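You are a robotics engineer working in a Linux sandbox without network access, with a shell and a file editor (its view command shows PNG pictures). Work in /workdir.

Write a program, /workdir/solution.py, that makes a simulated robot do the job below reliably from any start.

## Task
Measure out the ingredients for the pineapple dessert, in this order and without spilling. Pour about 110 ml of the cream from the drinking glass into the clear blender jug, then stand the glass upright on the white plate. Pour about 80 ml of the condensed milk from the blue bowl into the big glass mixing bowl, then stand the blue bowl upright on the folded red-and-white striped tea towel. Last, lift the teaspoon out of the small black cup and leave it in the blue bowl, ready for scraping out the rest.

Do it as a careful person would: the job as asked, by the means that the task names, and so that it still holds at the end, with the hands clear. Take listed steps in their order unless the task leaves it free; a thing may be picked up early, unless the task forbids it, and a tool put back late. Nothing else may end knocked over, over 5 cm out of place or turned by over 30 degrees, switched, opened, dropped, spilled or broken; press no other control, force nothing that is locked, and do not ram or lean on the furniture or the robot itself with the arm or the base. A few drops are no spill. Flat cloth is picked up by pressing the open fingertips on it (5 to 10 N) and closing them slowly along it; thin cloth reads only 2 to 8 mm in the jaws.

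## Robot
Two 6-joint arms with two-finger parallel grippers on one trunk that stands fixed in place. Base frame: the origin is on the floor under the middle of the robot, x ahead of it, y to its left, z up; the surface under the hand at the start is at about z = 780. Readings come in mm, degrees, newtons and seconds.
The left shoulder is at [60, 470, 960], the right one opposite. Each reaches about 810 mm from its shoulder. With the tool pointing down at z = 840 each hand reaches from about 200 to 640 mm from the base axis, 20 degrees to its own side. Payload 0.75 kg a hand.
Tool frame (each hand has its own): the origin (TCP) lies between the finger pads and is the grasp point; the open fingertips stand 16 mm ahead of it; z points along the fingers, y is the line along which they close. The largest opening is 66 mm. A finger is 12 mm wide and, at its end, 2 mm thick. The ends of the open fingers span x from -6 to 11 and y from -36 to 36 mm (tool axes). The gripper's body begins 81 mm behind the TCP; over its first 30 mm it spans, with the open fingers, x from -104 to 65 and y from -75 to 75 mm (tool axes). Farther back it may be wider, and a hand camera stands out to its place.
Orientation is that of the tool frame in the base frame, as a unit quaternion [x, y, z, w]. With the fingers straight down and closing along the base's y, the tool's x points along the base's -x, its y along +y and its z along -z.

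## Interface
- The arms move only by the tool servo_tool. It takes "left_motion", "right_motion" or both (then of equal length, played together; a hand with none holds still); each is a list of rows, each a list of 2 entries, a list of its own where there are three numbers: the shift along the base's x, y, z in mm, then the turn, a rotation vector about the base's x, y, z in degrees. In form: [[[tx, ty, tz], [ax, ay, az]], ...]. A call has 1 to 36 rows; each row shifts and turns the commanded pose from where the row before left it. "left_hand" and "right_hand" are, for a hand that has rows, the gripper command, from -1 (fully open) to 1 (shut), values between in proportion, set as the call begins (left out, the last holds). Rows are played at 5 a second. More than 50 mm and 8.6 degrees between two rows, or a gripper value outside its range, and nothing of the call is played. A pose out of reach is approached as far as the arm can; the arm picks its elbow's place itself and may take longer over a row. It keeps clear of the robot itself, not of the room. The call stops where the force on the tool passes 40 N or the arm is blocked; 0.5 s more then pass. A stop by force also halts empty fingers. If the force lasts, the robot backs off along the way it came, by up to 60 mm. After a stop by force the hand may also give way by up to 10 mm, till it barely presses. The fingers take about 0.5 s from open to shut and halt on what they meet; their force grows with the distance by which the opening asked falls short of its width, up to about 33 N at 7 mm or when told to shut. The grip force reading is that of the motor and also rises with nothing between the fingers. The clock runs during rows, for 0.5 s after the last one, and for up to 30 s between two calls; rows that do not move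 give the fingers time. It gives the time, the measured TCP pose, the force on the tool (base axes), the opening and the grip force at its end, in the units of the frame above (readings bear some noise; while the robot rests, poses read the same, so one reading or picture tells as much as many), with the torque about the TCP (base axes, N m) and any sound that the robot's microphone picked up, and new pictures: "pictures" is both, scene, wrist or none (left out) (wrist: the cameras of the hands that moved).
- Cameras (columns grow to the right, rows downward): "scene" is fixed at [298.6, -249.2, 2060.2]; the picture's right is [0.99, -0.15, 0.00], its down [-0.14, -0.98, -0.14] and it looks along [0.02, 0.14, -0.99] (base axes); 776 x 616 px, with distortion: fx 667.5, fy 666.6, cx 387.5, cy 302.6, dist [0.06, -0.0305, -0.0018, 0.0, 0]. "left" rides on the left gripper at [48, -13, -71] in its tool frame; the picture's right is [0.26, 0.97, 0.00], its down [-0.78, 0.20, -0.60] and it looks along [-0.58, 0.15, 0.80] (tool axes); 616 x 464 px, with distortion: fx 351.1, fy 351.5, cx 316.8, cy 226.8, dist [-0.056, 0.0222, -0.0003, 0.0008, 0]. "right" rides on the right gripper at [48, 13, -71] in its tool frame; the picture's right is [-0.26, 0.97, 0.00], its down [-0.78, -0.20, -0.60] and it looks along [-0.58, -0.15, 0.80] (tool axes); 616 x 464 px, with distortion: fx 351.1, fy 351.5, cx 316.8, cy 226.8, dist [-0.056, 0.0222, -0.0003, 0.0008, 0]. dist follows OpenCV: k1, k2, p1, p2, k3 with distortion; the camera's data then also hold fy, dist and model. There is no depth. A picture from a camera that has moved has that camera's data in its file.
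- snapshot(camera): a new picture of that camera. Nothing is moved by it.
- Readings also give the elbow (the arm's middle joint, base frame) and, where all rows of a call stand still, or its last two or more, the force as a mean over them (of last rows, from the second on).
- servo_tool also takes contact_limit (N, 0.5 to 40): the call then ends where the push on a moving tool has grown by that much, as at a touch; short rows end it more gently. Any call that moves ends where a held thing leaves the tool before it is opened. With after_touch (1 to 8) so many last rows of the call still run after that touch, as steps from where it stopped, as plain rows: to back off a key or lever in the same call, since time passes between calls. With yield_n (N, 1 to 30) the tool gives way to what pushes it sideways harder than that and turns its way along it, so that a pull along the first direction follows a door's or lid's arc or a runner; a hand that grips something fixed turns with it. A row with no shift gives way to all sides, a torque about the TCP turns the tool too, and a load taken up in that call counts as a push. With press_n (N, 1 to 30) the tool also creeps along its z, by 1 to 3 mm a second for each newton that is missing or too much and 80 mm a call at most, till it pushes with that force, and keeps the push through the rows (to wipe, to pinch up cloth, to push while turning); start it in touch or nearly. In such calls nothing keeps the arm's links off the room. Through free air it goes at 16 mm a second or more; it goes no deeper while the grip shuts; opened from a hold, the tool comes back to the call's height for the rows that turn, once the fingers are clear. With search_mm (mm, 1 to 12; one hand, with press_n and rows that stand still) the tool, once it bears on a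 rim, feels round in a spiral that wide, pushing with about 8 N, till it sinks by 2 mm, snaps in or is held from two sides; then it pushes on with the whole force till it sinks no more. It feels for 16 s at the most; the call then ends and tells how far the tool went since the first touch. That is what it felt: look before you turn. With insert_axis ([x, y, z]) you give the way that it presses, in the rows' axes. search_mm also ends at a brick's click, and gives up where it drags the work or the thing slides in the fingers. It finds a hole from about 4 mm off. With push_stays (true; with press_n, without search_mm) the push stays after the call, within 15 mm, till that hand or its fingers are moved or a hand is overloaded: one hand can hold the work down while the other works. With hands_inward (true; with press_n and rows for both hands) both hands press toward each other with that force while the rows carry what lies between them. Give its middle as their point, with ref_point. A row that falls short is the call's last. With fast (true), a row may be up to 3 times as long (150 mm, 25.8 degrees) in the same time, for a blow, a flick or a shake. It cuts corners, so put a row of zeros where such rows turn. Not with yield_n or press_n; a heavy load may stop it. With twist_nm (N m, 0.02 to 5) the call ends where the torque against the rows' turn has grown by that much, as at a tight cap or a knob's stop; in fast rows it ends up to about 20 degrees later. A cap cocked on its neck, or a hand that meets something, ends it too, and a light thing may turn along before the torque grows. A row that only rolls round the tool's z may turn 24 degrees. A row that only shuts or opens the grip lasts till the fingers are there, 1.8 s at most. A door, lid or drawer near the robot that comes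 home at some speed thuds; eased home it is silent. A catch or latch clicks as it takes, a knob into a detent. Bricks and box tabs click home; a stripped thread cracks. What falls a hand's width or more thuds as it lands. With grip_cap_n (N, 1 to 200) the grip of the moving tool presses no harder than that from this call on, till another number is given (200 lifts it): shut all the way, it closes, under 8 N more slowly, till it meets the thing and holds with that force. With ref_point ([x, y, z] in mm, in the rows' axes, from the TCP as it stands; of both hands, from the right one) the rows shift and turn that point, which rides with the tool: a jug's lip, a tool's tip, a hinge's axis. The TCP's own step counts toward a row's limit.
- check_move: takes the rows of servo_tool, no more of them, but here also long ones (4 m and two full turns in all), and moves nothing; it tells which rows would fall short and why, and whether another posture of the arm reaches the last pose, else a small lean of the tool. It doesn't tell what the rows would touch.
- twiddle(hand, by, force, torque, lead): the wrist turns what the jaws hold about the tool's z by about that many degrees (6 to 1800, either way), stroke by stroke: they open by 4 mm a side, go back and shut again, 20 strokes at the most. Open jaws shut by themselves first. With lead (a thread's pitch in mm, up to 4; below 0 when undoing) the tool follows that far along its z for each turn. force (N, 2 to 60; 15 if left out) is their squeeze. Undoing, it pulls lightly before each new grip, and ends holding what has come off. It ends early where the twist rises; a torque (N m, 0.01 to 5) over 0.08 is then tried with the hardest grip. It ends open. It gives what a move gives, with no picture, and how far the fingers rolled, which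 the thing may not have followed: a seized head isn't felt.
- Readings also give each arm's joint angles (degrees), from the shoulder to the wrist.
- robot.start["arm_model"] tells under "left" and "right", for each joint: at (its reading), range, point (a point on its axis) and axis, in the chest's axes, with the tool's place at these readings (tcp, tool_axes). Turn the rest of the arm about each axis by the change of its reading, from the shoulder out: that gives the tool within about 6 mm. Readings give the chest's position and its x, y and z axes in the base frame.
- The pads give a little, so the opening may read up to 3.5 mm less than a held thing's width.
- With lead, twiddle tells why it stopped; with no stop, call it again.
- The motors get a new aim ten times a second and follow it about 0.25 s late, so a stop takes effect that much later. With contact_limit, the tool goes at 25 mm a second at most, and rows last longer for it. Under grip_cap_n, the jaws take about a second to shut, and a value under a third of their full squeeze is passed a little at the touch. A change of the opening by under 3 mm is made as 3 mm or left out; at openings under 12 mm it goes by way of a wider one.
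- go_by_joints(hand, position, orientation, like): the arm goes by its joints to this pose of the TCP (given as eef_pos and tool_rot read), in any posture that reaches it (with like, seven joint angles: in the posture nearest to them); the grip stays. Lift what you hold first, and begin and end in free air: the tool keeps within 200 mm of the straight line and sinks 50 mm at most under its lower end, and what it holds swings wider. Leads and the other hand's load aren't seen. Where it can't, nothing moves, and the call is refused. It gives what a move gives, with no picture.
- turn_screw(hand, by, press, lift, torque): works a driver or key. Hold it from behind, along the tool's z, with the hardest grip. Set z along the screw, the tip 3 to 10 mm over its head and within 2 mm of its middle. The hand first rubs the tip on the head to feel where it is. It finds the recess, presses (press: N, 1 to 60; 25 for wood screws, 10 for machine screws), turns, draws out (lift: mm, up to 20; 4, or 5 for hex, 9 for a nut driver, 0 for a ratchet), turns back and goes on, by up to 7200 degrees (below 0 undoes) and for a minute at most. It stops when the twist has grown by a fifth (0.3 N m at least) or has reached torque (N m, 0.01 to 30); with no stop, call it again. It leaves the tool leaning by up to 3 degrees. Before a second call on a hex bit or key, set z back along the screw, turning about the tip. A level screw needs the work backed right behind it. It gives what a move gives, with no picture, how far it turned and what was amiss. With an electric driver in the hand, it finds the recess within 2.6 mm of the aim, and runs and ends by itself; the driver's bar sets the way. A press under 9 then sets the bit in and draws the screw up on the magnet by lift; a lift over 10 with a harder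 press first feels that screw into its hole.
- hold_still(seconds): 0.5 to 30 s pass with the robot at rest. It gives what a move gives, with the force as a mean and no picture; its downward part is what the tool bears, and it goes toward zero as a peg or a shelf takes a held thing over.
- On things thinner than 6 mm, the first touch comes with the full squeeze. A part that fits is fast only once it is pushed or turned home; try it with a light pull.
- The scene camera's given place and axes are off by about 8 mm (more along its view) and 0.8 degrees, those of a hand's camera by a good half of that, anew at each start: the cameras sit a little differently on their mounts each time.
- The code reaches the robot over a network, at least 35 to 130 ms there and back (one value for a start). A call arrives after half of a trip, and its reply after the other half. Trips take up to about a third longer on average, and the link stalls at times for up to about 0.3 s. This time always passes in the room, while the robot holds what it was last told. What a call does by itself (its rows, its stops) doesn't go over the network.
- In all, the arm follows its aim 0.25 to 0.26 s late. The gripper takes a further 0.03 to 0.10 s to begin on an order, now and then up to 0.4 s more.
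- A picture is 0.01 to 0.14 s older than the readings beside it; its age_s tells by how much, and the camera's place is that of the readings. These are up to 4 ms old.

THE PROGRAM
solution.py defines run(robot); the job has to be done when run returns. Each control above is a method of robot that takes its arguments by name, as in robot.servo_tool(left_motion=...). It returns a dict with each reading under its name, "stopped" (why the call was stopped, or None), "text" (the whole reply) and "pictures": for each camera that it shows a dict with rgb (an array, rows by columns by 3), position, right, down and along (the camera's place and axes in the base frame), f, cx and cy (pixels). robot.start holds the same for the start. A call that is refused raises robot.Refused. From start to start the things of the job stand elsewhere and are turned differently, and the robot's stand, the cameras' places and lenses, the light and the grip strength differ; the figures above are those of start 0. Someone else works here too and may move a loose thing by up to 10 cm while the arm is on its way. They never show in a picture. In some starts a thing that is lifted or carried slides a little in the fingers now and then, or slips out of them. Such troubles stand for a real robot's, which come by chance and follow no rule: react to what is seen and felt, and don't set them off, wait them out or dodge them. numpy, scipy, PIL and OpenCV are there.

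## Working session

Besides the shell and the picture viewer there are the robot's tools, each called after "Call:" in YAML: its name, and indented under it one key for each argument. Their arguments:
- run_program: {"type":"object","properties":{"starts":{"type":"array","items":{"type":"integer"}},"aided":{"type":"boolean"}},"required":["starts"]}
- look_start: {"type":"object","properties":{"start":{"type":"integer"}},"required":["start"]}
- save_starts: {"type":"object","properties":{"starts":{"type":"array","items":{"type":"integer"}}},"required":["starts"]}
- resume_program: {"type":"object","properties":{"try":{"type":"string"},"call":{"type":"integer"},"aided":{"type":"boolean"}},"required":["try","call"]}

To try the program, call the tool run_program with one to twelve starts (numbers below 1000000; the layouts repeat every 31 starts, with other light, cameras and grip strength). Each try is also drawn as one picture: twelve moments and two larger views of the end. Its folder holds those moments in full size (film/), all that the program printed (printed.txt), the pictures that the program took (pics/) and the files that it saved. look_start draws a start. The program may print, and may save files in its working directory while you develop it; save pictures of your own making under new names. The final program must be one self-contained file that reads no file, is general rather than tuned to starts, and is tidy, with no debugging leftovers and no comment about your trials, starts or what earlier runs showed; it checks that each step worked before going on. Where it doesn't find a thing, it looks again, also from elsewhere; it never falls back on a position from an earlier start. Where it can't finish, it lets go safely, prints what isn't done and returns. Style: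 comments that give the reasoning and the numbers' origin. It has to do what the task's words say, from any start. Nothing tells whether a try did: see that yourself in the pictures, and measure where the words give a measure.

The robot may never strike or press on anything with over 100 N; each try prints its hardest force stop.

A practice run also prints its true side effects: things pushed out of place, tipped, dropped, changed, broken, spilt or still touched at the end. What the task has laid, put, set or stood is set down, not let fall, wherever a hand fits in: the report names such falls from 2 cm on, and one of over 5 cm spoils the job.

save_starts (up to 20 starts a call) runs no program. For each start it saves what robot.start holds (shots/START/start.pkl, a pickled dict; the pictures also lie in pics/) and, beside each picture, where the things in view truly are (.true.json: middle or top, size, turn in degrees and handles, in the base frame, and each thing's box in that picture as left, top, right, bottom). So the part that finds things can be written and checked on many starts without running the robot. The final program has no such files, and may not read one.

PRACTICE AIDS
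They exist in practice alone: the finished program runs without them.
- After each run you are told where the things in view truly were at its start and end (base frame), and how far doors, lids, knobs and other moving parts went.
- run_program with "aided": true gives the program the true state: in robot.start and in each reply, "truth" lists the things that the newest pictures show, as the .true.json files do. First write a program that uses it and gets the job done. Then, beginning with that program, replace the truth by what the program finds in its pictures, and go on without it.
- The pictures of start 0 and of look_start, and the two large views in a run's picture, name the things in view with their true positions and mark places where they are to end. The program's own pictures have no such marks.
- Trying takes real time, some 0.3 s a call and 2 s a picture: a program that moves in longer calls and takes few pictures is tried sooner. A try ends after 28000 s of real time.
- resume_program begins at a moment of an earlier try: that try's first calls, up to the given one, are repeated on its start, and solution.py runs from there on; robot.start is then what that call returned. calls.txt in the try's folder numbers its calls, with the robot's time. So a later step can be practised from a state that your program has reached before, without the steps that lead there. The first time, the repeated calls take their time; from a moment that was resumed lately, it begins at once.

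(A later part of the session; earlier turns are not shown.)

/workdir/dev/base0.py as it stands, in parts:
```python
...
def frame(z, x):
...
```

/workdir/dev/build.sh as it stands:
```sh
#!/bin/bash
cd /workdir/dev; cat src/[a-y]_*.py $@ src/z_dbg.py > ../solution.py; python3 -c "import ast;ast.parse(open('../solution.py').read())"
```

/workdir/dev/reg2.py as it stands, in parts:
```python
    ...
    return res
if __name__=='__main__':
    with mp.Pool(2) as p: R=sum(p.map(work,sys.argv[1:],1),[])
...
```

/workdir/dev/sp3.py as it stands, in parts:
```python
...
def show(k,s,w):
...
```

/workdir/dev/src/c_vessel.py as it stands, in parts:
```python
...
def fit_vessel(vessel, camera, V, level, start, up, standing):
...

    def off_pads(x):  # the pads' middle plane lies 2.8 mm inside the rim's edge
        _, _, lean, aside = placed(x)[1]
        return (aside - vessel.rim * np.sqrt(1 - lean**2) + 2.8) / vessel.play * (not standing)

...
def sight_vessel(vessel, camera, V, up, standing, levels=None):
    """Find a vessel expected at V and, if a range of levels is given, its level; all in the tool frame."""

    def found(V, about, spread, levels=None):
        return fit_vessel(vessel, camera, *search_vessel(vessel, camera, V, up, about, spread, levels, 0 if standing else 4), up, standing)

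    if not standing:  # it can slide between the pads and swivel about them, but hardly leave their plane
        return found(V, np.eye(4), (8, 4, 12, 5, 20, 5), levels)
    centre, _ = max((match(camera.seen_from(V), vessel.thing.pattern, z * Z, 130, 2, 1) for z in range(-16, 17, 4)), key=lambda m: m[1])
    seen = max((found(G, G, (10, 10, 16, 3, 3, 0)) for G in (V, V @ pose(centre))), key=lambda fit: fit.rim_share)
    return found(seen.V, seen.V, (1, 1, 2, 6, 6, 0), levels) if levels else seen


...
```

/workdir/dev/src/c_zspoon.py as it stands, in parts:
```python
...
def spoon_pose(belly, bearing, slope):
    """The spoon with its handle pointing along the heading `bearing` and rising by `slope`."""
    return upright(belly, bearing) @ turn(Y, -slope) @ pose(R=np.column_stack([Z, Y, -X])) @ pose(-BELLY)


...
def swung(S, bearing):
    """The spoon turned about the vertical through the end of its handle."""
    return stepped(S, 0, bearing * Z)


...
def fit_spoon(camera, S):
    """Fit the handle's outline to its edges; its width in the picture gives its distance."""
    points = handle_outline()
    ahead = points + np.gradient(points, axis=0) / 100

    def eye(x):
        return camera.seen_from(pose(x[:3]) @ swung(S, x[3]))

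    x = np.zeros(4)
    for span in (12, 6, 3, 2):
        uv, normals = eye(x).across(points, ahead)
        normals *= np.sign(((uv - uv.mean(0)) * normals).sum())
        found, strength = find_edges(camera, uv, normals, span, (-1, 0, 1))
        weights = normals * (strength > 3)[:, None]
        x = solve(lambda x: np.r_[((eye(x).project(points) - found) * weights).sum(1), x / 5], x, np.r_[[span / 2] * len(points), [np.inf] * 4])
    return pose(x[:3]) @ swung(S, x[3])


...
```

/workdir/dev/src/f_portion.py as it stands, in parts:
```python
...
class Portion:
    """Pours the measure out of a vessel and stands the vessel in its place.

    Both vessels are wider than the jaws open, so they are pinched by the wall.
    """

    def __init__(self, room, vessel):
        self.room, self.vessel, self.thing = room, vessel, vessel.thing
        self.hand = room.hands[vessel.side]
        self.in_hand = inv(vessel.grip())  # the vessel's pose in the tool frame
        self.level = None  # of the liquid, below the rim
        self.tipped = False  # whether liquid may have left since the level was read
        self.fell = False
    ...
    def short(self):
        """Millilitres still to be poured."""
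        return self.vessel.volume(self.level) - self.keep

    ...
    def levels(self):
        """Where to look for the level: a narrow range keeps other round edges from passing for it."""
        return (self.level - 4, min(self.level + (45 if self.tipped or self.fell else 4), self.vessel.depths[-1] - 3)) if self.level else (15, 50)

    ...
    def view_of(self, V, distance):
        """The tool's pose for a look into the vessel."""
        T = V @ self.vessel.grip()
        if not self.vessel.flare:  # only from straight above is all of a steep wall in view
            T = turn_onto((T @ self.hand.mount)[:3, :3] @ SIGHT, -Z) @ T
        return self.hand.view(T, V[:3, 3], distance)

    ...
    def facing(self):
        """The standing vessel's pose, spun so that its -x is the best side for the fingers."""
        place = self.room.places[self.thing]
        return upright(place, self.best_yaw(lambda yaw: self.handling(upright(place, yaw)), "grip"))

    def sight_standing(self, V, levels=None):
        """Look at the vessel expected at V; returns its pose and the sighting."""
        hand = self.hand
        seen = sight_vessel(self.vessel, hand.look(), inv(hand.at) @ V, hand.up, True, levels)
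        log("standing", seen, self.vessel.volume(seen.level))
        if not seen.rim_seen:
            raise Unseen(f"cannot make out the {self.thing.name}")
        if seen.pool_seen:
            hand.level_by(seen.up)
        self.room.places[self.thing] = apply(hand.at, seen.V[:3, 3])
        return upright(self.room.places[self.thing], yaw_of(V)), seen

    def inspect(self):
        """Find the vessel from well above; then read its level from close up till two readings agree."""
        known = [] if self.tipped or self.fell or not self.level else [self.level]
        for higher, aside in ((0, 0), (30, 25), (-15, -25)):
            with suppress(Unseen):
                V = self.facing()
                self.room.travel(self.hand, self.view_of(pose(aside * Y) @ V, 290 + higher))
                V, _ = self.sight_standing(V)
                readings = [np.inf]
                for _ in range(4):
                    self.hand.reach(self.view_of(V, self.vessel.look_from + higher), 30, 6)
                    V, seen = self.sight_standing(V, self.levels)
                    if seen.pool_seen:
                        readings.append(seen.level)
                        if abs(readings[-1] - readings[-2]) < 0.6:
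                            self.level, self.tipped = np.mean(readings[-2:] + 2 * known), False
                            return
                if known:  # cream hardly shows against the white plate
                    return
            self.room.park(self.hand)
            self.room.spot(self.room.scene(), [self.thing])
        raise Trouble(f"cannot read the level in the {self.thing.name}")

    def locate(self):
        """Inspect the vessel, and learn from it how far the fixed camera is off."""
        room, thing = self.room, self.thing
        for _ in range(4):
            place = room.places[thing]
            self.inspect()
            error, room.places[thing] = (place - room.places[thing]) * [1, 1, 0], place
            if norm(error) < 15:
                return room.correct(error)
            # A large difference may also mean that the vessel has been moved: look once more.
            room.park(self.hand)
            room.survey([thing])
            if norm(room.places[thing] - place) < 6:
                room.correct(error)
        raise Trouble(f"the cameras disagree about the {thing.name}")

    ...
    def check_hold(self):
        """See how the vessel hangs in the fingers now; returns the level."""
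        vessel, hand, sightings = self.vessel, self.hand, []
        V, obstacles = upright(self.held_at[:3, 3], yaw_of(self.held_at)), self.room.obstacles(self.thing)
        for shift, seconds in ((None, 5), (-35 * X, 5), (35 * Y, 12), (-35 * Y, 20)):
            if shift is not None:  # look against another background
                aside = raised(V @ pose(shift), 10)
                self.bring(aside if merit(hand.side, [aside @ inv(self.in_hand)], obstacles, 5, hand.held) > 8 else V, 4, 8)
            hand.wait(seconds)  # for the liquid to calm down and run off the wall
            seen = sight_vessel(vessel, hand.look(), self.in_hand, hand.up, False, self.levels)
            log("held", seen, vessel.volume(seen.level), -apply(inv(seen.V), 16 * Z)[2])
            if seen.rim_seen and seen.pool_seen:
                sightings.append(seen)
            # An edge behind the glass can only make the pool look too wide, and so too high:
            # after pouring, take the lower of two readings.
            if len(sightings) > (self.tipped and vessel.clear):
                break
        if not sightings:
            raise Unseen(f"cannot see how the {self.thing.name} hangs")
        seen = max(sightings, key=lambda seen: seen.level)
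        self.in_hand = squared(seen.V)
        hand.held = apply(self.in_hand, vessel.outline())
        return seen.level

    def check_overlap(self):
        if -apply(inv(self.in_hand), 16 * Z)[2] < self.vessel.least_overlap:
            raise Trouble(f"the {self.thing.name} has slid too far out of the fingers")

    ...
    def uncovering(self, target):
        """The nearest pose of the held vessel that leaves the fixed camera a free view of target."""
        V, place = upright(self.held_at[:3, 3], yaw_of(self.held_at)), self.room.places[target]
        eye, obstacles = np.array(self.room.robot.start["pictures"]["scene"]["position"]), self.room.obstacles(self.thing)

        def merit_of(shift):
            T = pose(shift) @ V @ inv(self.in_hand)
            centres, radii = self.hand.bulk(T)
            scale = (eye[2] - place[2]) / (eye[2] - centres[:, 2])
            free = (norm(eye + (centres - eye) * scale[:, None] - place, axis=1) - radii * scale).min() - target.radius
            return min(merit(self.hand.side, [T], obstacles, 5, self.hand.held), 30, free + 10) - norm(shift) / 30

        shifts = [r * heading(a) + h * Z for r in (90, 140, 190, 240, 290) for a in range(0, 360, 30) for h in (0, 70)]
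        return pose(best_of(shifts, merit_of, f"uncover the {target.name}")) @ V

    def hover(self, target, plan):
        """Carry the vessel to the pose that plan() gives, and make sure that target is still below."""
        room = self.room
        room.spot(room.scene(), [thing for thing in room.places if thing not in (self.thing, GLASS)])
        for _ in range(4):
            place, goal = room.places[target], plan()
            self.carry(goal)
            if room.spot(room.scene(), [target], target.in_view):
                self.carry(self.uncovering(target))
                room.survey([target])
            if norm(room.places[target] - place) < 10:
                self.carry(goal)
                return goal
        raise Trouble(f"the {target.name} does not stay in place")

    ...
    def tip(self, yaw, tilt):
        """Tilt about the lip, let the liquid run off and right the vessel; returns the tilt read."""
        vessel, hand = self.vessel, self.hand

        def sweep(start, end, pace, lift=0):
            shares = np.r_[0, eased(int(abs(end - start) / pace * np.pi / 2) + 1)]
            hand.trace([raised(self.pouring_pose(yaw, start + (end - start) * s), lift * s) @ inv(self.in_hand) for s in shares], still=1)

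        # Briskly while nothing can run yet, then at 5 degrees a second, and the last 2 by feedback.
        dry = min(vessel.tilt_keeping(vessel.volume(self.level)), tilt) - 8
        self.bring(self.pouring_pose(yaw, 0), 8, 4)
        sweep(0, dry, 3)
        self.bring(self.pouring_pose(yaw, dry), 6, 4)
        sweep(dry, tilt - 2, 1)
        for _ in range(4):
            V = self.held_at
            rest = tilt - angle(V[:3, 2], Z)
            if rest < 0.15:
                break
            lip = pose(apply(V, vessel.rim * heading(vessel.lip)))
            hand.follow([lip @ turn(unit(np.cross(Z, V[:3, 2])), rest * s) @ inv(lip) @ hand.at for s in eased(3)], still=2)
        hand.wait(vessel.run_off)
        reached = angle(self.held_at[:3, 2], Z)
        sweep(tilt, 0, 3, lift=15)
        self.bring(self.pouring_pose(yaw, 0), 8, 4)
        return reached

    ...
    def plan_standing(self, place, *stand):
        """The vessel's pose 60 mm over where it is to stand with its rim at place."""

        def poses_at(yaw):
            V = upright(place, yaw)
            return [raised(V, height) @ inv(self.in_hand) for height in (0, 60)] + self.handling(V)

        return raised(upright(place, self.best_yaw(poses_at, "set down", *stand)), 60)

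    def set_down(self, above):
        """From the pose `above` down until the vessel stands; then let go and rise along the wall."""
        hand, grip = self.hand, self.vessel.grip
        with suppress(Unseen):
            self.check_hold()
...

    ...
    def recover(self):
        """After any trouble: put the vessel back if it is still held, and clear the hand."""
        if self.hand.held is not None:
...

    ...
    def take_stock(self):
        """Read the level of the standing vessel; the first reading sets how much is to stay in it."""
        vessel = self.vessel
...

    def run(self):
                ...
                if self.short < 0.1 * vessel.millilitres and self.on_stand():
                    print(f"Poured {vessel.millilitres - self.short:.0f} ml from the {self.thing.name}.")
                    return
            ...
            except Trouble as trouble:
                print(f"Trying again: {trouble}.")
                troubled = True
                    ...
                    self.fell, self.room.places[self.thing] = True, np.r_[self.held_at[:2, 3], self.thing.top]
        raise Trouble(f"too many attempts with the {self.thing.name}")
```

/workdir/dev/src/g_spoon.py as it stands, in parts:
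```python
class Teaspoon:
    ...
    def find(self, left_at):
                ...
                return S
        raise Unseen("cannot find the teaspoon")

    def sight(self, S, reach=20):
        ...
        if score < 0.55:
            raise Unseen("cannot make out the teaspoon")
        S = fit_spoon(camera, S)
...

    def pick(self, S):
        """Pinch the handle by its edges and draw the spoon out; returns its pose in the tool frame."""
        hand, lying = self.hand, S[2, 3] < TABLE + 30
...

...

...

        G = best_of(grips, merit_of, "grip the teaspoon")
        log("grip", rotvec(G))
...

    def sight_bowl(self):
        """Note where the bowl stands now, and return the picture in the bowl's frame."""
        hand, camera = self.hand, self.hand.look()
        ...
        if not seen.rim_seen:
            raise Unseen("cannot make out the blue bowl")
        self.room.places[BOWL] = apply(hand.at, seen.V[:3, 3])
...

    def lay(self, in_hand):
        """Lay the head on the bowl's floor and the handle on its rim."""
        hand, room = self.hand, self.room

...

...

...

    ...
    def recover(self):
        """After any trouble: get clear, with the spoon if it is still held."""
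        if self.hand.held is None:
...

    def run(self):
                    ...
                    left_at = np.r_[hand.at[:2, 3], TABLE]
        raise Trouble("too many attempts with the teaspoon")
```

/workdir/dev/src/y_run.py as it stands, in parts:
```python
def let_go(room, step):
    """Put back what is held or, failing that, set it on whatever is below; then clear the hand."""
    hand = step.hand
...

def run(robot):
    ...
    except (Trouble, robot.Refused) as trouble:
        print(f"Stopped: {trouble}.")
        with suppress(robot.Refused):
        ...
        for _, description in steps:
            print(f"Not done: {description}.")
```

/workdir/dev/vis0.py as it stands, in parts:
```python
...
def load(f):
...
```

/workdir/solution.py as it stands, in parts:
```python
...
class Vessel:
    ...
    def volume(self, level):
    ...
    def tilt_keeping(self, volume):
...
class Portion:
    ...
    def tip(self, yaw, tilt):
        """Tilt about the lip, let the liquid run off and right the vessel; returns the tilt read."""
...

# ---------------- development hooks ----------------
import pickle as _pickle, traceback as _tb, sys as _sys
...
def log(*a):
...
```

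View /workdir/dev/s.jpg

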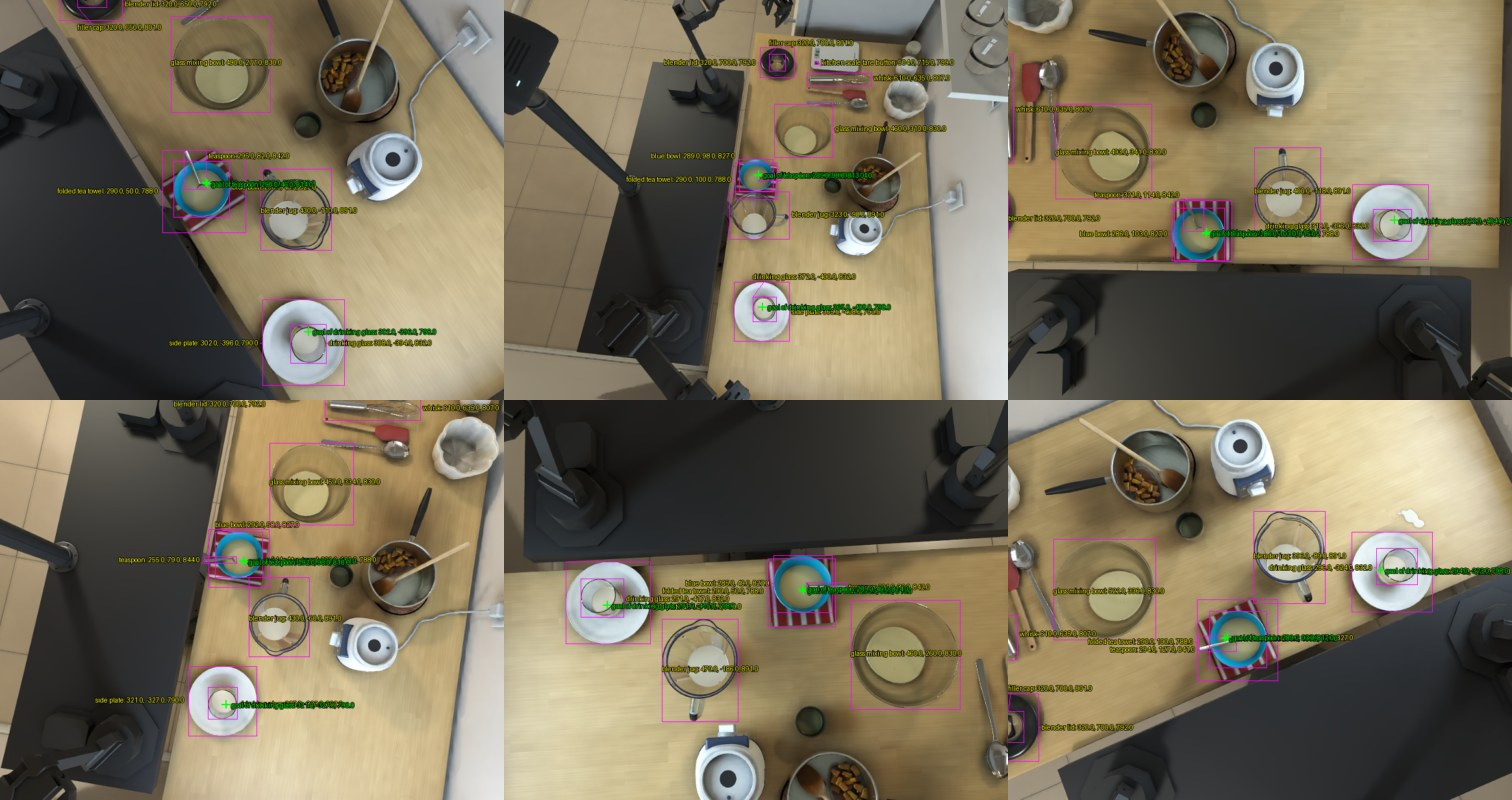

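```bash
cd /workdir/dev; python3 - <<'E'
import pickle,glob,numpy as np,json
np.set_printoptions(precision=2,suppress=True,linewidth=200)
s=pickle.load(open('/workdir/shots/0/start.pkl','rb'))
print(s.keys())
print(json.dumps(s['arm_model']['right'],default=lambda a:np.array(a).tolist())[:2000])
for i in range(0,40,3):
    s=pickle.load(open(f'/workdir/shots/{i}/start.pkl','rb'))
    m=s['arm_model']
    k=[k for k in s if 'chest' in k]
    print(i,[np.array(s[x]).ravel()[:3] for x in k], s['left_eef_pos'], s['right_eef_pos'], np.array(s['pictures']['scene']['position']))
E
python3 -c "import black" ; python3 -c "import pyflakes"; python3 -c "import pycodestyle"; python3 --version; cat util.py; nproc
```

```text
dict_keys(['stopped', 'text', 'time_s', 'left_eef_pos', 'left_tool_rot', 'left_ft_force', 'left_wrist_torque', 'left_width', 'left_gripper_force', 'left_joint angles', 'left_elbow', 'right_eef_pos', 'right_tool_rot', 'right_ft_force', 'right_wrist_torque', 'right_width', 'right_gripper_force', 'right_joint angles', 'right_elbow', 'chest position', 'chest axes', 'pictures', 'arm_model'])
{"at": [49.45, 12.44, 0.0, 43.4, 0.03, 124.57, 49.28], "range": [[-175.0, 175.0], [-104.0, 70.0], [0.0, 0.0], [2.0, 178.0], [-175.0, 175.0], [-105.0, 126.0], [-175.0, 175.0]], "point": [[60.0, -470.0, -48.0], [60.0, -470.0, 0.0], [60.0, -470.0, 0.0], [139.8, -376.7, 280.1], [247.4, -251.0, 392.4], [301.2, -188.1, 448.5], [300.7, -188.6, 343.8]], "axis": [[0.0, 0.0, 1.0], [-0.7598, 0.6501, 0.0], [0.0, 0.0, 0.0], [-0.7598, 0.6501, 0.0], [0.538, 0.6288, 0.5614], [-0.76, 0.6499, 0.0005], [-0.0052, -0.0052, -1.0]], "slides": [false, false, false, false, false, false, false], "tcp": [300.3, -189.1, 248.8], "tool_axes": [[-1.0, -0.0025, 0.0044], [-0.0025, 1.0, -0.0052], [-0.0044, -0.0052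, -1.0]]}
0 [array([ -0.1,   0. , 960.2]), array([1., 0., 0.])] [300.4, 469.7, 1157.7] [300.4, -189.1, 1208.7] [ 298.6 -249.2 2060.2]
3 [array([ -0. ,  -0. , 960.1]), array([1., 0., 0.])] [300.3, 469.4, 1157.9] [300.8, -469.8, 1158.3] [ 668.7 -189.7 2008.9]
6 [array([  0. ,  -0. , 960.1]), array([1., 0., 0.])] [300.4, 470.2, 1158.0] [300.5, -469.5, 1158.3] [ 478.9 -346.4 2050.6]
9 [array([  0.,   0., 960.]), array([ 1., -0.,  0.])] [300.6, 470.1, 1158.0] [305.2, -180.8, 1207.6] [ 432.6  353.3 2008.4]
12 [array([  0.1,  -0.1, 960.1]), array([1., 0., 0.])] [300.3, 470.3, 1158.1] [300.3, -470.6, 1158.1] [  67.9   38.1 1995.9]
15 [array([ -0.1,   0. , 960. ]), array([1., 0., 0.])] [300.7, 470.3, 1157.8] [300.2, -470.1, 1158.0] [ 356.8   87.  2078.3]
18 [array([ -0.1,   0.1, 960.2]), array([1., 0., 0.])] [300.6, 470.0, 1157.6] [300.2, -469.8, 1158.2] [ 604.7  -18.2 2007.6]
21 [array([  0.,   0., 960.]), array([1., 0., 0.])] [300.1, 470.0, 1157.9] [300.4, -470.3, 1158.1] [ 441.5  235.6 2026.8]
24 [array([ -0. ,   0.1, 960. ]), array([1., 0., 0.])] [300.1, 470.2, 1158.5] [300.2, -470.2, 1158.5] [ 284.5   89.6 2052.5]
27 [array([  0. ,  -0.1, 959.9]), array([1., 0., 0.])] [300.2, 469.7, 1158.1] [300.8, -470.1, 1158.5] [ 595.4 -118.3 2008.5]
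30 [array([ -0.2,   0.2, 960.2]), array([1., 0., 0.])] [300.5, 469.8, 1157.7] [300.8, -469.9, 1158.0] [ 711.3  -53.4 2013.6]
33 [array([  0.1,  -0. , 960. ]), array([1., 0., 0.])] [300.4, 470.7, 1157.7] [300.7, -470.0, 1158.0] [ 433.6  106.2 1975.6]
36 [array([ -0.1,  -0.1, 960. ]), array([1., 0., 0.])] [300.3, 470.5, 1157.5] [300.7, -469.5, 1158.1] [ 228.4  -57.  2098.5]
39 [array([  0.1,   0. , 959.9]), array([1., 0., 0.])] [300.2, 470.3, 1157.9] [300.6, -470.1, 1158.3] [ 503.  -238.9 2064.7]
Python 3.13.15
import glob,pickle,json,sys,time
exec(''.join(open(f).read() for f in sorted(glob.glob('/workdir/dev/src/[a-y]_*.py'))))
np.set_printoptions(precision=1,suppress=True,linewidth=220)
def log(*a): pass
def rundir(k): return sorted(glob.glob(f'/workdir/runs/{k}*' if '_' not in k else f'/workdir/runs/{k}'))[0]
def unpic(p): return dict(p,rgb=cv2.imdecode(p['rgb'],1))
class Shot: pass
def shots(k):
    LOG,NOTES=pickle.load(open(rundir(k)+'/log.pkl','rb')); st=LOG[0]['reply']
    M={s:fit_mount(s,Camera(unpic(st['pictures'][s])),st[s+'_width']) for s in('left','right')}; out=[]; last=st
    for i,e in enumerate(LOG):
        r=e['reply']
        if 'time_s' in r: last=r
        for c,p in r['pictures'].items():
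            s=Shot(); s.i=i+1; s.side=c; s.where=e['where']; s.pic=p; s.t=last['time_s']; s.last=last; s.truth={t['name']:t for t in r.get('truth',[])}
            s.notes=[n[1:] for n in NOTES if n[0]==i+1]
            if c!='scene':
                s.T=pose(last[c+'_eef_pos'],Rotation.from_quat(last[c+'_tool_rot']).as_matrix()); s.width=last[c+'_width']; s.M=M[c]
            out.append(s)
    return out
def camof(s,hide=True):
    c=Camera(unpic(s.pic))
    if s.side=='scene': return c
    c=c.placed(s.M)
    if hide: c.hide(finger_outlines(c,s.width))
    return c
def draw(cam,curves=(),sc=1,text=''):
    im=cv2.resize(np.nan_to_num(cam.rgb,nan=60).astype(np.uint8),None,fx=sc,fy=sc,interpolation=cv2.INTER_CUBIC)
    cols=[(255,0,0),(0,255,0),(255,0,255),(255,255,0),(0,0,255)]
    for i,c in enumerate(curves):
        uv=cam.project(c) if c.shape[-1]==3 else c
        for u,v in uv:
            if np.isfinite(u) and abs(u)<5000 and abs(v)<5000: cv2.circle(im,(int(round((u+.5)*sc-.5)),int(round((v+.5)*sc-.5))),1,cols[i%5],-1)
    cv2.putText(im,text,(5,im.shape[0]-10),0,.7,(255,255,0),2)
    return im
def sheet(f,ims,n,sc=1):
    h,w=ims[0].shape[:2]
    ims=[cv2.resize(i,(int(w*sc),int(h*sc)),interpolation=cv2.INTER_AREA if sc<1 else cv2.INTER_CUBIC) for i in ims]
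    while len(ims)%n: ims.append(ims[0]*0)
    cv2.imwrite(f,np.vstack([np.hstack(ims[i:i+n]) for i in range(0,len(ims),n)])[...,::-1],[cv2.IMWRITE_JPEG_QUALITY,92])
def overlay(s,v,d,hide=False,sc=1):
    c=camof(s,hide).seen_from(d['V']); u=d['up']@d['V'][:3,:3]
    return draw(c,[ring(v.rim,0,AROUND[::2])]+([v.shore(d['level'],-u[:2]/u[2],AROUND[::2])] if d['level'] else []),sc,'#%d %.1f'%(s.i,d['level']))
2Traceback (most recent call last):
  File "<string>", line 1, in <module>
    import black
ModuleNotFoundError: No module named 'black'
Traceback (most recent call last):
  File "<string>", line 1, in <module>
    import pyflakes
ModuleNotFoundError: No module named 'pyflakes'
Traceback (most recent call last):
  File "<string>", line 1, in <module>
    import pycodestyle
ModuleNotFoundError: No module named 'pycodestyle'
```

```bash
cd /workdir; cat shots/0/pics/*scene*.true.json | head -c 3500; echo; grep -n "lay \|standing\|carry" runs/023_start53/printed.txt | tail -22 | cut -c1-220
```

```text
{"time_s": 0.0, "things": [{"name": "drinking glass", "centre": [550.0, -385.0, 826.0], "size": [79.0, 79.0, 92.0], "yaw": -105.0, "tilt": 0, "foot_top_z": [780.0, 872.0], "box": [514, 434, 568, 482]}, {"name": "blender jug", "centre": [479.0, -186.0, 891.0], "size": [207.0, 150.0, 221.0], "yaw": 170.0, "tilt": 0, "foot_top_z": [780.0, 1001.0], "handles": [[568.0, -202.0, 935.0]], "box": [430, 296, 554, 391]}, {"name": "side plate", "centre": [291.0, -415.0, 790.0], "size": [200.0, 197.0, 20.0], "yaw": 78.0, "tilt": 0, "foot_top_z": [780.0, 800.0], "box": [343, 437, 454, 550]}, {"name": "blue bowl", "centre": [460.0, 60.0, 811.0], "size": [134.0, 132.0, 61.0], "yaw": -90.0, "tilt": 0, "foot_top_z": [780.0, 841.0], "box": [413, 188, 485, 259]}, {"name": "glass mixing bowl",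 "centre": [460.0, 260.0, 830.0], "size": [230.0, 230.0, 101.0], "yaw": -90.0, "tilt": 0, "foot_top_z": [780.0, 881.0], "box": [369, 53, 499, 177]}, {"name": "folded tea towel", "centre": [290.0, 50.0, 788.0], "size": [158.0, 164.0, 17.0], "yaw": -90.0, "tilt": 0, "foot_top_z": [779.0, 797.0], "box": [316, 205, 409, 293]}, {"name": "teaspoon", "centre": [592.0, 74.0, 834.0], "size": [140.0, 29.0, 14.0], "yaw": -75.0, "tilt": 45, "foot_top_z": [778.0, 889.0], "handles": [[588.0, 87.0, 847.0]], "box": [507, 174, 527, 227]}, {"name": "filler cap", "centre": [320.0, 650.0, 801.0], "size": [74.0, 74.0, 41.0], "yaw": -90.0, "tilt": 0, "foot_top_z": [781.0, 822.0]}, {"name": "blender lid", "centre": [320.0, 650.0, 792.0], "size": [158.0, 154.0, 24.0], "yaw": -90.0, "tilt": 0, "foot_top_z": [780.0, 803.0], "box": [308, -13, 357, -4]}]}
119:#147 carry [[0. 0. 0.] 0 0] 38.70
137:#184 carry [[0. 0. 0.] 0 40] 46.00
140:#188 carry [[0. 0. 0.] 0 0] 33.73
142:#190 carry [[0. 0. 0.] 0 40] 45.70
158:#214 standing p [-50.1  33.1 185.4] ax [ 32.3  17.  -44.2] lev 0.00 up [ 32.3  17.  -44.2] share 1.00 0.00 516.35
159:#217 standing p [-36.6   5.8 148.8] ax [ 31.3  19.6 -43.8] lev 31.15 up [ 31.3  19.6 -43.8] share 1.00 0.90 163.26
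160:#219 standing p [-37.4  12.2 142.1] ax [ 31.4  19.  -44. ] lev 31.16 up [ 31.4  19.  -44. ] share 1.00 0.96 163.20
183:#240 best lay down the teaspoon 44.53 
184:#240 lay [20 28]
185:#240 carry [[-28.3  28.3   0. ] 0 40] 26.34
186:#246 standing p [ 11.6  39.7 123.2] ax [ 28.8 -18.  -46.2] lev 0.00 up [ 28.8 -18.  -46.2] share 0.95 0.00 [303.9 101.6 842.9]
187:#246 best lay down the teaspoon 33.36 
188:#246 lay [210 28]
189:#246 carry [[ 0. 90.  0.] 0.50 0] 25.32
190:#251 standing p [34.9 20.2 88.9] ax [ 23.7 -17.3 -49.2] lev 0.00 up [ 23.7 -17.3 -49.2] share 0.98 0.00 [293.2  86.3 861.2]
191:#251 best lay down the teaspoon 45.38 
192:#251 lay [200 28]
193:#251 carry [[0. 0. 0.] 0.50 0] 29.62
194:#254 standing p [ 37.1  13.6 115.1] ax [ 24.  -16.5 -49.4] lev 0.00 up [ 24.  -16.5 -49.4] share 0.98 0.00 [292.6  85.7 862.5]
195:#257 standing p [50.8  5.3 87.2] ax [ 24.5 -15.9 -49.3] lev 0.00 up [ 24.5 -15.9 -49.3] share 0.98 0.00 [292.7  84.5 861.6]
196:#259 standing p [62.2 -5.4 65.9] ax [ 24.3 -16.  -49.3] lev 0.00 up [ 24.3 -16.  -49.3] share 0.98 0.00 [293.   83.6 860.9]
199:#267 standing p [-35.3  20.6 132. ] ax [ 31.7  17.4 -44.5] lev 0.00 up [ 31.7  17.4 -44.5] share 0.98 0.00 [286.9  79.8 865. ]
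```

```bash
cd /workdir/dev; cat > replay.py <<'E'
# replay a logged run against a source file; reports the first call that differs
import sys,pickle,glob,cv2,numpy as np
class Diverged(BaseException): pass
def unpic(p): return dict(p,rgb=cv2.imdecode(p['rgb'],1))
class Robot:
    class Refused(Exception): pass
    def __init__(s,LOG,strict=True): s.L=LOG; s.i=0; s.strict=strict; s.start=s.reply()
    def reply(s):
        e=s.L[s.i]; s.i+=1
        return dict(e['reply'],pictures={c:unpic(p) for c,p in e['reply']['pictures'].items()})
    def __getattr__(s,name):
        def call(**kw):
            if s.i>=len(s.L): raise Diverged('past the end')
            e=s.L[s.i]
            ok=e['call']==name and set(kw)==set(e['kw']) and all((kw[k]==e['kw'][k]) if isinstance(kw[k],str) else (np.shape(kw[k])==np.shape(e['kw'][k]) and np.allclose(kw[k],e['kw'][k],atol=0.05)) for k in kw)
            if not ok:
                import traceback
                raise Diverged('#%d %s %s | mine: %s %s'%(s.i+1,e['call'],e['where'],name,[f.name for f in traceback.extract_stack()][-7:-1]))
            return s.reply()
        return call
def replay(src,d,patch=None):
    LOG,_=pickle.load(open(d+'/log.pkl','rb'))
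    g={'log':lambda *a:None,'__name__':'__main__'}; exec(compile(src,'src','exec'),g)
    if patch: patch(g)
    r=Robot(LOG)
    try: g['run'](r); print(d,'same to the end',r.i,len(LOG))
    except Diverged as e: print(d,'DIVERGED',e)
if __name__=='__main__':
    src=open(sys.argv[1]).read().split('# ---------------- development hooks')[0]
    for k in sys.argv[2:]:
        for d in sorted(glob.glob(f'/workdir/runs/{k}*')): replay(src,d)
E
cat > t25.py <<'E'
from replay import *
def patch(g):
    P=g['Portion']; H=g['Hand']; tip=P.tip; ch=P.check_hold; w=H.wait
    def wait(s,sec):
        w(s,sec)
        if sys._getframe(1).f_code.co_name=='tip': s.peak=s.at
    def tip2(s,yaw,tilt): s.pre=s.in_hand; return tip(s,yaw,tilt)
    def ch2(s):
        t=s.tipped; lev=ch(s)
        if t:
            eq=s.vessel.tilt_keeping(s.vessel.volume(lev)); a=[g['angle']((s.hand.peak@h)[:3,2],g['Z']) for h in (s.pre,s.in_hand)]
            print('  ',s.thing.name,'reached %.1f %.1f  lead %.1f %.1f short %.0f'%(*a,eq-a[0],eq-a[1],s.vessel.volume(lev)-s.keep),flush=True)
        return lev
    H.wait=wait; P.tip=tip2; P.check_hold=ch2
for k in sys.argv[1:]:
    for d in sorted(glob.glob(f'/workdir/runs/{k}*')): replay(open(d+'/solution.py').read().split('# ---------------- development hooks')[0],d,patch)
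E
export OMP_NUM_THREADS=1; (timeout 560 python3 t25.py 023_start4 > a.txt 2>&1 &  timeout 560 python3 t25.py 023_start5 023_start6 018 > b.txt 2>&1; wait); cat a.txt b.txt
```

```text
   drinking glass reached 68.4 68.1  lead -4.0 -3.8 short 13
   drinking glass reached 70.2 70.1  lead -3.6 -3.5 short 2
Poured 116 ml from the drinking glass.
   blue bowl reached 27.0 25.8  lead -1.1 0.0 short 19
   blue bowl reached 27.4 26.2  lead -0.3 0.9 short 5
   blue bowl reached 27.4 26.6  lead -0.3 0.4 short 6
   blue bowl reached 29.7 27.9  lead -1.5 0.3 short -5
Poured 86 ml from the blue bowl.
Done.
/workdir/runs/023_start40 same to the end 296 296
   drinking glass reached 72.6 72.4  lead -5.1 -4.8 short 17
   drinking glass reached 75.9 75.8  lead -2.9 -2.8 short -5
Poured 115 ml from the drinking glass.
Trying again: the blue bowl has slid too far out of the fingers.
Trying again: the blue bowl has slid too far out of the fingers.
   blue bowl reached 27.5 27.1  lead -3.2 -2.8 short 38
   blue bowl reached 29.7 29.5  lead -3.7 -3.5 short 20
   blue bowl reached 30.9 30.5  lead -2.8 -2.4 short -2
Poured 81 ml from the blue bowl.
Done.
/workdir/runs/023_start44 same to the end 374 374
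   drinking glass reached 61.0 59.2  lead -10.3 -8.6 short 52
   drinking glass reached 68.9 69.2  lead -6.8 -7.1 short -13
Poured 120 ml from the drinking glass.
   blue bowl reached 27.0 27.0  lead -0.8 -0.8 short 15
   blue bowl reached 27.1 27.0  lead 0.2 0.3 short 4
Poured 73 ml from the blue bowl.
Done.
/workdir/runs/023_start48 same to the end 244 244
Trying again: the load slipped out of the right hand.
   drinking glass reached 63.9 64.7  lead -10.9 -11.8 short 52
   drinking glass reached 71.5 72.9  lead -12.8 -14.2 short 19
   drinking glass reached 72.5 68.4  lead -11.6 -7.5 short 8
   drinking glass reached 72.8 71.7  lead -9.3 -8.2 short -6
Poured 123 ml from the drinking glass.
   blue bowl reached 27.0 26.1  lead -1.6 -0.7 short 25
   blue bowl reached 28.4 27.8  lead -1.3 -0.8 short 7
   blue bowl reached 29.1 28.9  lead -1.0 -0.9 short -3
Poured 81 ml from the blue bowl.
Done.
/workdir/runs/023_start49 same to the end 324 324
   drinking glass reached 63.8 63.7  lead -5.4 -5.3 short 22
   drinking glass reached 67.2 67.4  lead -5.8 -6.0 short 6
Poured 105 ml from the drinking glass.
   blue bowl reached 27.4 27.1  lead -3.4 -3.1 short 41
   blue bowl reached 30.5 30.1  lead -3.8 -3.4 short 12
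   blue bowl reached 31.6 31.3  lead -2.8 -2.5 short -9
Poured 87 ml from the blue bowl.
Done.
/workdir/runs/023_start53 same to the end 269 269
   drinking glass reached 65.6 66.0  lead -4.7 -5.0 short 17
   drinking glass reached 68.0 68.0  lead -5.2 -5.2 short 7
   drinking glass reached 69.8 69.8  lead -5.0 -5.1 short -2
Poured 116 ml from the drinking glass.
   blue bowl reached 27.3 26.3  lead -1.8 -0.8 short 23
   blue bowl reached 28.2 28.2  lead -1.4 -1.4 short 10
   blue bowl reached 28.8 28.7  lead -1.4 -1.2 short 3
Poured 76 ml from the blue bowl.
Done.
/workdir/runs/023_start62 same to the end 273 273
Trying again: cannot see how the drinking glass hangs.
   drinking glass reached 62.2 61.8  lead -4.4 -4.0 short 40
Trying again: cannot see how the drinking glass hangs.
   drinking glass reached 62.7 62.9  lead -4.2 -4.4 short 36
   drinking glass reached 66.6 67.6  lead -5.7 -6.8 short 23
Trying again: cannot see how the drinking glass hangs.
Trying again: cannot see how the drinking glass hangs.
Trying again: cannot see how the drinking glass hangs.
Trying again: cannot see how the drinking glass hangs.
Trying again: cannot see how the drinking glass hangs.
Trying again: cannot see how the drinking glass hangs.
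Stopped: too many attempts with the drinking glass.
Not done: pouring the cream into the jug and standing the glass on the plate.
Not done: pouring the condensed milk into the mixing bowl and standing the blue bowl on the towel.
Not done: leaving the teaspoon in the blue bowl.
/workdir/runs/018_start0 same to the end 551 551
   drinking glass reached 66.8 66.9  lead -5.0 -5.1 short 38
   drinking glass reached 74.2 74.9  lead -3.0 -3.7 short -4
Poured 116 ml from the drinking glass.
   blue bowl reached 25.7 25.9  lead -2.9 -3.2 short 61
   blue bowl reached 31.2 30.4  lead -5.4 -4.6 short 31
   blue bowl reached 34.2 33.2  lead -4.3 -3.3 short -7
Poured 83 ml from the blue bowl.
Done.
/workdir/runs/018_start1 same to the end 250 250
   drinking glass reached 56.6 58.8  lead -5.2 -7.4 short 47
   drinking glass reached 63.8 65.9  lead -9.4 -11.4 short 29
   drinking glass reached 68.4 65.6  lead -7.3 -4.4 short -8
Poured 122 ml from the drinking glass.
   blue bowl reached 25.6 25.3  lead -1.1 -0.8 short 44
   blue bowl reached 29.1 28.7  lead -2.3 -1.9 short 22
   blue bowl reached 30.9 30.9  lead -3.2 -3.1 short 13
   blue bowl reached 32.0 32.0  lead -2.5 -2.5 short -3
Poured 81 ml from the blue bowl.
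Done.
/workdir/runs/018_start12 same to the end 300 300
Trying again: cannot see how the drinking glass hangs.
Trying again: the drinking glass is no longer where it was.
Trying again: the drinking glass is no longer where it was.
Trying again: the drinking glass is no longer where it was.
Trying again: the drinking glass is no longer where it was.
Trying again: the drinking glass is no longer where it was.
Trying again: the drinking glass is no longer where it was.
Trying again: the drinking glass is no longer where it was.
Stopped: too many attempts with the drinking glass.
Not done: pouring the cream into the jug and standing the glass on the plate.
Not done: pouring the condensed milk into the mixing bowl and standing the blue bowl on the towel.
Not done: leaving the teaspoon in the blue bowl.
/workdir/runs/018_start16 same to the end 341 341
   drinking glass reached 63.1 63.1  lead -7.9 -7.9 short 58
Trying again: the drinking glass has slid too far out of the fingers.
   drinking glass reached 71.2 70.6  lead -5.5 -4.9 short 3
Poured 103 ml from the drinking glass.
   blue bowl reached 25.5 24.7  lead -2.0 -1.1 short 51
   blue bowl reached 29.7 28.9  lead -3.8 -3.1 short 29
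Trying again: cannot see how the blue bowl hangs.
   blue bowl reached 32.2 31.5  lead -3.3 -2.6 short 0
Poured 76 ml from the blue bowl.
Done.
/workdir/runs/018_start3 same to the end 351 351
   drinking glass reached 67.1 67.8  lead -7.4 -8.1 short 50
   drinking glass reached 77.0 76.9  lead -4.2 -4.0 short -9
Poured 123 ml from the drinking glass.
   blue bowl reached 25.5 25.4  lead -2.2 -2.2 short 55
   blue bowl reached 29.7 30.5  lead -4.2 -5.0 short 33
Trying again: the blue bowl has slid too far out of the fingers.
Trying again: the load slipped out of the left hand.
Trying again: cannot read the level in the blue bowl.
Trying again: cannot read the level in the blue bowl.
Trying again: cannot read the level in the blue bowl.
Trying again: cannot read the level in the blue bowl.
Trying again: cannot read the level in the blue bowl.
Trying again: cannot read the level in the blue bowl.
Stopped: too many attempts with the blue bowl.
Not done: pouring the condensed milk into the mixing bowl and standing the blue bowl on the towel.
Not done: leaving the teaspoon in the blue bowl.
/workdir/runs/018_start7 same to the end 373 373
```

```bash
mkdir -p /workdir/dev/fin; cd /workdir/dev/fin; cat > a.py <<'E'
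"""Pours the cream and the condensed milk, stands both vessels in their places and lays the teaspoon in the blue bowl.

The fixed camera finds the things. The joints are soft and the readings off by a centimetre or two, so a hand's own
camera then guides its fingers. An amount is poured in stages and measured by the level of what stays in the vessel.

Units are mm, degrees, newtons, seconds and ml. A pose is a 4 x 4 matrix, in the base frame unless said otherwise.
The robot's measures come from its description and its arm_model. The things' sizes, heights and colours are measured
on the things themselves; where they stand is always taken from the pictures.
"""

import copy
from contextlib import suppress
from dataclasses import dataclass
from itertools import product

import cv2
import numpy as np
from numpy.linalg import inv, norm
from scipy import ndimage
from scipy.spatial.transform import Rotation

X, Y, Z = np.eye(3)
DEG = 180 / np.pi
AROUND = np.arange(120) * 2 * np.pi / 120  # angles round a circle, in radians
TABLE = 780.0  # height of the worktop
WIDE, HALF_OPEN = 66, 33  # openings of the jaws
ATTEMPTS = 8  # at each of the three steps: room for several slips and a thing that is moved


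class Trouble(Exception):
    """A step did not work out."""


class Dropped(Trouble):
    """What the hand held has left the fingers."""


class Unseen(Trouble):
    """A picture does not show what it should."""


# ---------------------------------------------------------------------------------------------------------------------
# Poses
# ---------------------------------------------------------------------------------------------------------------------


def pose(p=(0, 0, 0), R=np.eye(3)):
    T = np.eye(4)
    T[:3, :3], T[:3, 3] = R, p
    return T


def turn(axis, degrees=1.0):
    """A turn about a unit axis or, without degrees, by a rotation vector."""
    return pose(R=cv2.Rodrigues(np.multiply(axis, degrees / DEG))[0])


def apply(T, points):
    return np.asarray(points, float) @ T[:3, :3].T + T[:3, 3]


def unit(v):
    return v / max(norm(v), 1e-9)


def angle(a, b):
    return np.arctan2(norm(np.cross(a, b)), np.dot(a, b)) * DEG


def turn_onto(a, b):
    """The least turn that takes direction a to direction b."""
    return turn(unit(np.cross(a, b)), angle(a, b))


def heading(degrees):
    return turn(Z, degrees)[:3, 0]


def raised(T, height):
    return pose(height * Z) @ T


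def upright(place, yaw):
    return pose(place) @ turn(Z, yaw)


def yaw_of(T):
    return np.arctan2(T[1, 0], T[0, 0]) * DEG


def step_between(A, B):
    """Shift and rotation vector from pose A to pose B, as a row of servo_tool gives them."""
    return B[:3, 3] - A[:3, 3], Rotation.from_matrix((B @ inv(A))[:3, :3]).as_rotvec(degrees=True)


def stepped(T, shift, rotation):
    return pose(T[:3, 3] + shift, (turn(rotation) @ T)[:3, :3])


def eased(n):
    """n fractions up to 1 that begin and end slowly; the largest step is pi / 2 times the mean one."""
    return (1 - np.cos(np.arange(1, n + 1) * np.pi / n)) / 2


def line(A, B, pace):
    """Poses from A to B; at most pace mm and pace / 5 degrees from one to the next."""
    shift, rotation = step_between(A, B)
    n = int(np.pi / 2 * max(norm(shift), 5 * norm(rotation)) / pace) + 1
    return [stepped(A, shift * s, rotation * s) for s in eased(n)]


def ring(radius, z=0.0, a=AROUND):
    return np.stack(np.broadcast_arrays(radius * np.cos(a), radius * np.sin(a), z), -1)


# ---------------------------------------------------------------------------------------------------------------------
# The arms' reach and bulk. The robot keeps clear of itself but not of the room, so ways are checked here.
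# ---------------------------------------------------------------------------------------------------------------------

SHOULDERS = {"left": np.array([60, 470, 960]), "right": np.array([60, -470, 960])}
# The upper arm runs 300 mm along and 60 mm across, which gives its length and its crank. WRIST is from wrist to TCP.
UPPER, CRANK, FORE, WRIST = 305.9, 11.31, 300.0, 200.0
# The joints' ranges, narrowed at elbow and wrist: stretched straight, these could flip to another posture.
JOINT_LOW = np.array([-175, -104, 33, -175, 15, -175])
JOINT_HIGH = np.array([175, 70, 178, 175, 126, 175])


def joints(side, T):
    """The six joint angles that put the tool at T, with the elbow up."""
    wrist = T[:3, 3] - WRIST * T[:3, 2] - SHOULDERS[side]
    d = np.clip(norm(wrist), 50, UPPER + FORE - 0.01)
    base, rise = np.arctan2([wrist[1], wrist[2]], [wrist[0], norm(wrist[:2])]) * DEG
    a, b = (
        np.arccos((near**2 + d**2 - far**2) / (2 * near * d)) * DEG  # the triangle's angles at shoulder and wrist
        for near, far in ((UPPER, FORE), (FORE, UPPER))
    )
    x, y, z = ((turn(Z, base) @ turn(Y, b - rise))[:3, :3].T @ T[:3, :3]).T  # the tool's axes in the forearm's
    last_three = np.array([np.arctan2(z[1], -z[2]), np.arccos(np.clip(z[0], -1, 1)), np.arctan2(y[0], -x[0])]) * DEG
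    return np.r_[base, 90 - rise - a - CRANK, a + b + CRANK, last_three]


def elbow_at(side, q):
    return SHOULDERS[side] + UPPER * (turn(Z, q[0]) @ turn(Y, q[1] + CRANK))[:3, 2]


def tool_at(side, q):
    forearm = turn(Z, q[0]) @ turn(Y, q[1] + q[2] - 90)
    z, y, x = (forearm @ turn(X, q[3]) @ turn(Y, q[4]) @ turn(X, q[5]))[:3, :3].T
    return pose(elbow_at(side, q) + FORE * forearm[:3, 0] + WRIST * z, np.column_stack([-x, y, z]))


def swing(side, A, B):
    """Poses from A to B with all joints turning evenly, by 6 degrees in all and about 25 mm a step."""
    a, b = joints(side, A), joints(side, B)
    n = int(max(np.abs(b - a).sum() / 6, norm(B[:3, 3] - A[:3, 3]) / 25)) + 1
    return [tool_at(side, a + (b - a) * (i + 1) / n) for i in range(n)]


def hand_balls(width):
    """Balls (x, y, z, radius) in the tool frame that cover the gripper as its description gives it."""
    finger = ((2, 10, 7), (7, -12, 14), (16, -45, 26))  # y from the pad, z, radius
    fingers = [(0, s * (width / 2 + y), z, r) for s in (1, -1) for y, z, r in finger]
    rail = [(0, y, -103, 30) for y in (-52, -25, 0, 25, 52)]
    body = [(-48, 0, -108, 30), (-82, 0, -108, 30), (48, 0, -88, 22), (0, 0, -150, 40), (0, 0, -200, 42)]
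    return np.array(fingers + rail + body)


def clearance(side, poses, obstacles, width, load=None):
    """The least gap between hand, forearm or load and the obstacles, which are upright cylinders."""
    balls = hand_balls(width)
    if load is not None:
        balls = np.vstack([balls, np.column_stack([load, np.zeros(len(load))])])
    forearms = [np.linspace(apply(T, -WRIST * Z), elbow_at(side, joints(side, T)), 4)[1:] for T in poses]
    points = np.vstack([apply(T, balls[:, :3]) for T in poses] + forearms)
    radii = np.r_[np.tile(balls[:, 3], len(poses)), [45] * 3 * len(poses)]  # the links are up to 90 mm thick
    x, y, radius, foot, top = np.array(obstacles, float).T[..., None]
    beside = np.maximum(np.hypot(points[:, 0] - x, points[:, 1] - y) - radius, 0)
    above = np.maximum(np.maximum(points[:, 2] - top, foot - points[:, 2]), 0)
    return (np.hypot(beside, above) - radii).min()


def joint_room(side, poses):
    """The least distance of any joint from its limits; negative if the wrist would flip between two poses."""
    q = np.array([joints(side, T) for T in poses])
    if np.abs(np.diff(q, axis=0)).max(initial=0) > 150:
        return -100
    return np.minimum(q - JOINT_LOW, JOINT_HIGH - q).min()


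def merit(side, poses, obstacles, width, load=None):
    """The margin of these poses in mm: the tighter of clearance and joint room counts, and the other breaks ties.

    40 mm is twice the readings' error, so more than that gains nothing.
    """
    clear, room = clearance(side, poses, obstacles, width, load), joint_room(side, poses)
    return min(clear, 1.5 * room, 40) + 0.1 * min(clear, 45) + 0.1 * min(room, 35)


def best_of(options, merit_of, purpose):
    """The option with the most margin, which has to be a few mm at least."""
    score, option = max(((merit_of(option), option) for option in options), key=lambda pair: pair[0])
    if score < 3:
        raise Trouble(f"no free way to {purpose}")
    return option


# ---------------------------------------------------------------------------------------------------------------------
# Pictures
# ---------------------------------------------------------------------------------------------------------------------


class Camera:
    """A picture with the pose T that it was taken from. Hidden pixels are NaN."""

    def __init__(self, picture):
        self.rgb = picture["rgb"].astype(np.float32)
        axes = np.column_stack([picture[k] for k in ("right", "down", "along")])
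        self.T = pose(picture["position"], Rotation.from_matrix(axes).as_matrix())
        self.f = np.array([picture["f"], picture.get("fy", picture["f"])])
        self.centre = np.array([picture["cx"], picture["cy"]])
        self.dist = picture.get("dist", np.zeros(5))

    def placed(self, T):
        other = copy.copy(self)
        other.T = T
        return other

    def seen_from(self, frame):
        """The same camera, for points that are given in this frame."""
        return self.placed(inv(frame) @ self.T)

    def project(self, points):
        """The pixels of these points, by OpenCV's lens model."""
        c = (points - self.T[:3, 3]) @ self.T[:3, :3]
        x, y = (np.clip(c[..., i] / np.maximum(c[..., 2], 1), -2, 2) for i in (0, 1))
        k1, k2, p1, p2, k3 = self.dist
        r2 = x * x + y * y
        g = 1 + r2 * (k1 + r2 * (k2 + r2 * k3))
        u = x * g + 2 * p1 * x * y + p2 * (r2 + 2 * x * x)
        v = y * g + 2 * p2 * x * y + p1 * (r2 + 2 * y * y)
        return np.stack([u, v], -1) * self.f + self.centre

    def across(self, points, ahead):
        """The pixels of a curve's points and its normals there; ahead are points a little farther along it."""
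        uv = self.project(points)
        d = self.project(ahead) - uv
        return uv, np.stack([d[..., 1], -d[..., 0]], -1) / (norm(d, axis=-1, keepdims=True) + 1e-9)

    def colours(self, uv):
        return cv2.remap(self.rgb, uv.astype(np.float32), None, cv2.INTER_LINEAR, borderValue=(np.nan,) * 3)

    def shades(self, points):
        """Lightness, blueness and redness at these points, indexed by LIGHT, BLUE and RED.

        They are logarithms, so that exposure and colour cast cancel in a difference; the 8 damps the grain in black.
        """
        rgb = self.colours(self.project(points))
        r, g, b = np.moveaxis(np.log(rgb + 8), -1, 0)
        return np.log(rgb.mean(-1) + 8), b - r, r - g

    def hide(self, outlines):
        """Blank out the hulls of these sets of pixels, and 3 pixels of blur round them."""
        mask = np.zeros(self.rgb.shape[:2], np.uint8)
        for uv in outlines:
            cv2.fillConvexPoly(mask, cv2.convexHull(uv.astype(np.int32)), 1)
        self.rgb = np.where(cv2.dilate(mask, np.ones((7, 7)))[..., None], np.float32("nan"), self.rgb)


LIGHT, BLUE, RED = range(3)


def find_edges(camera, uv, normals, span, mix):
    """The strongest edge within span pixels along each normal, and its strength in grey levels a pixel.

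    An edge is a fall in this mix of red, green and blue or, without a mix, any change of colour.
    """
    t = np.arange(-span - 3, span + 3.1, 0.25)
    profile = camera.colours(uv[:, None] + normals[:, None] * t[:, None])
    slope = 4 * ndimage.gaussian_filter1d(profile, 4, axis=1, order=1, truncate=2.5)  # 4 samples to the pixel
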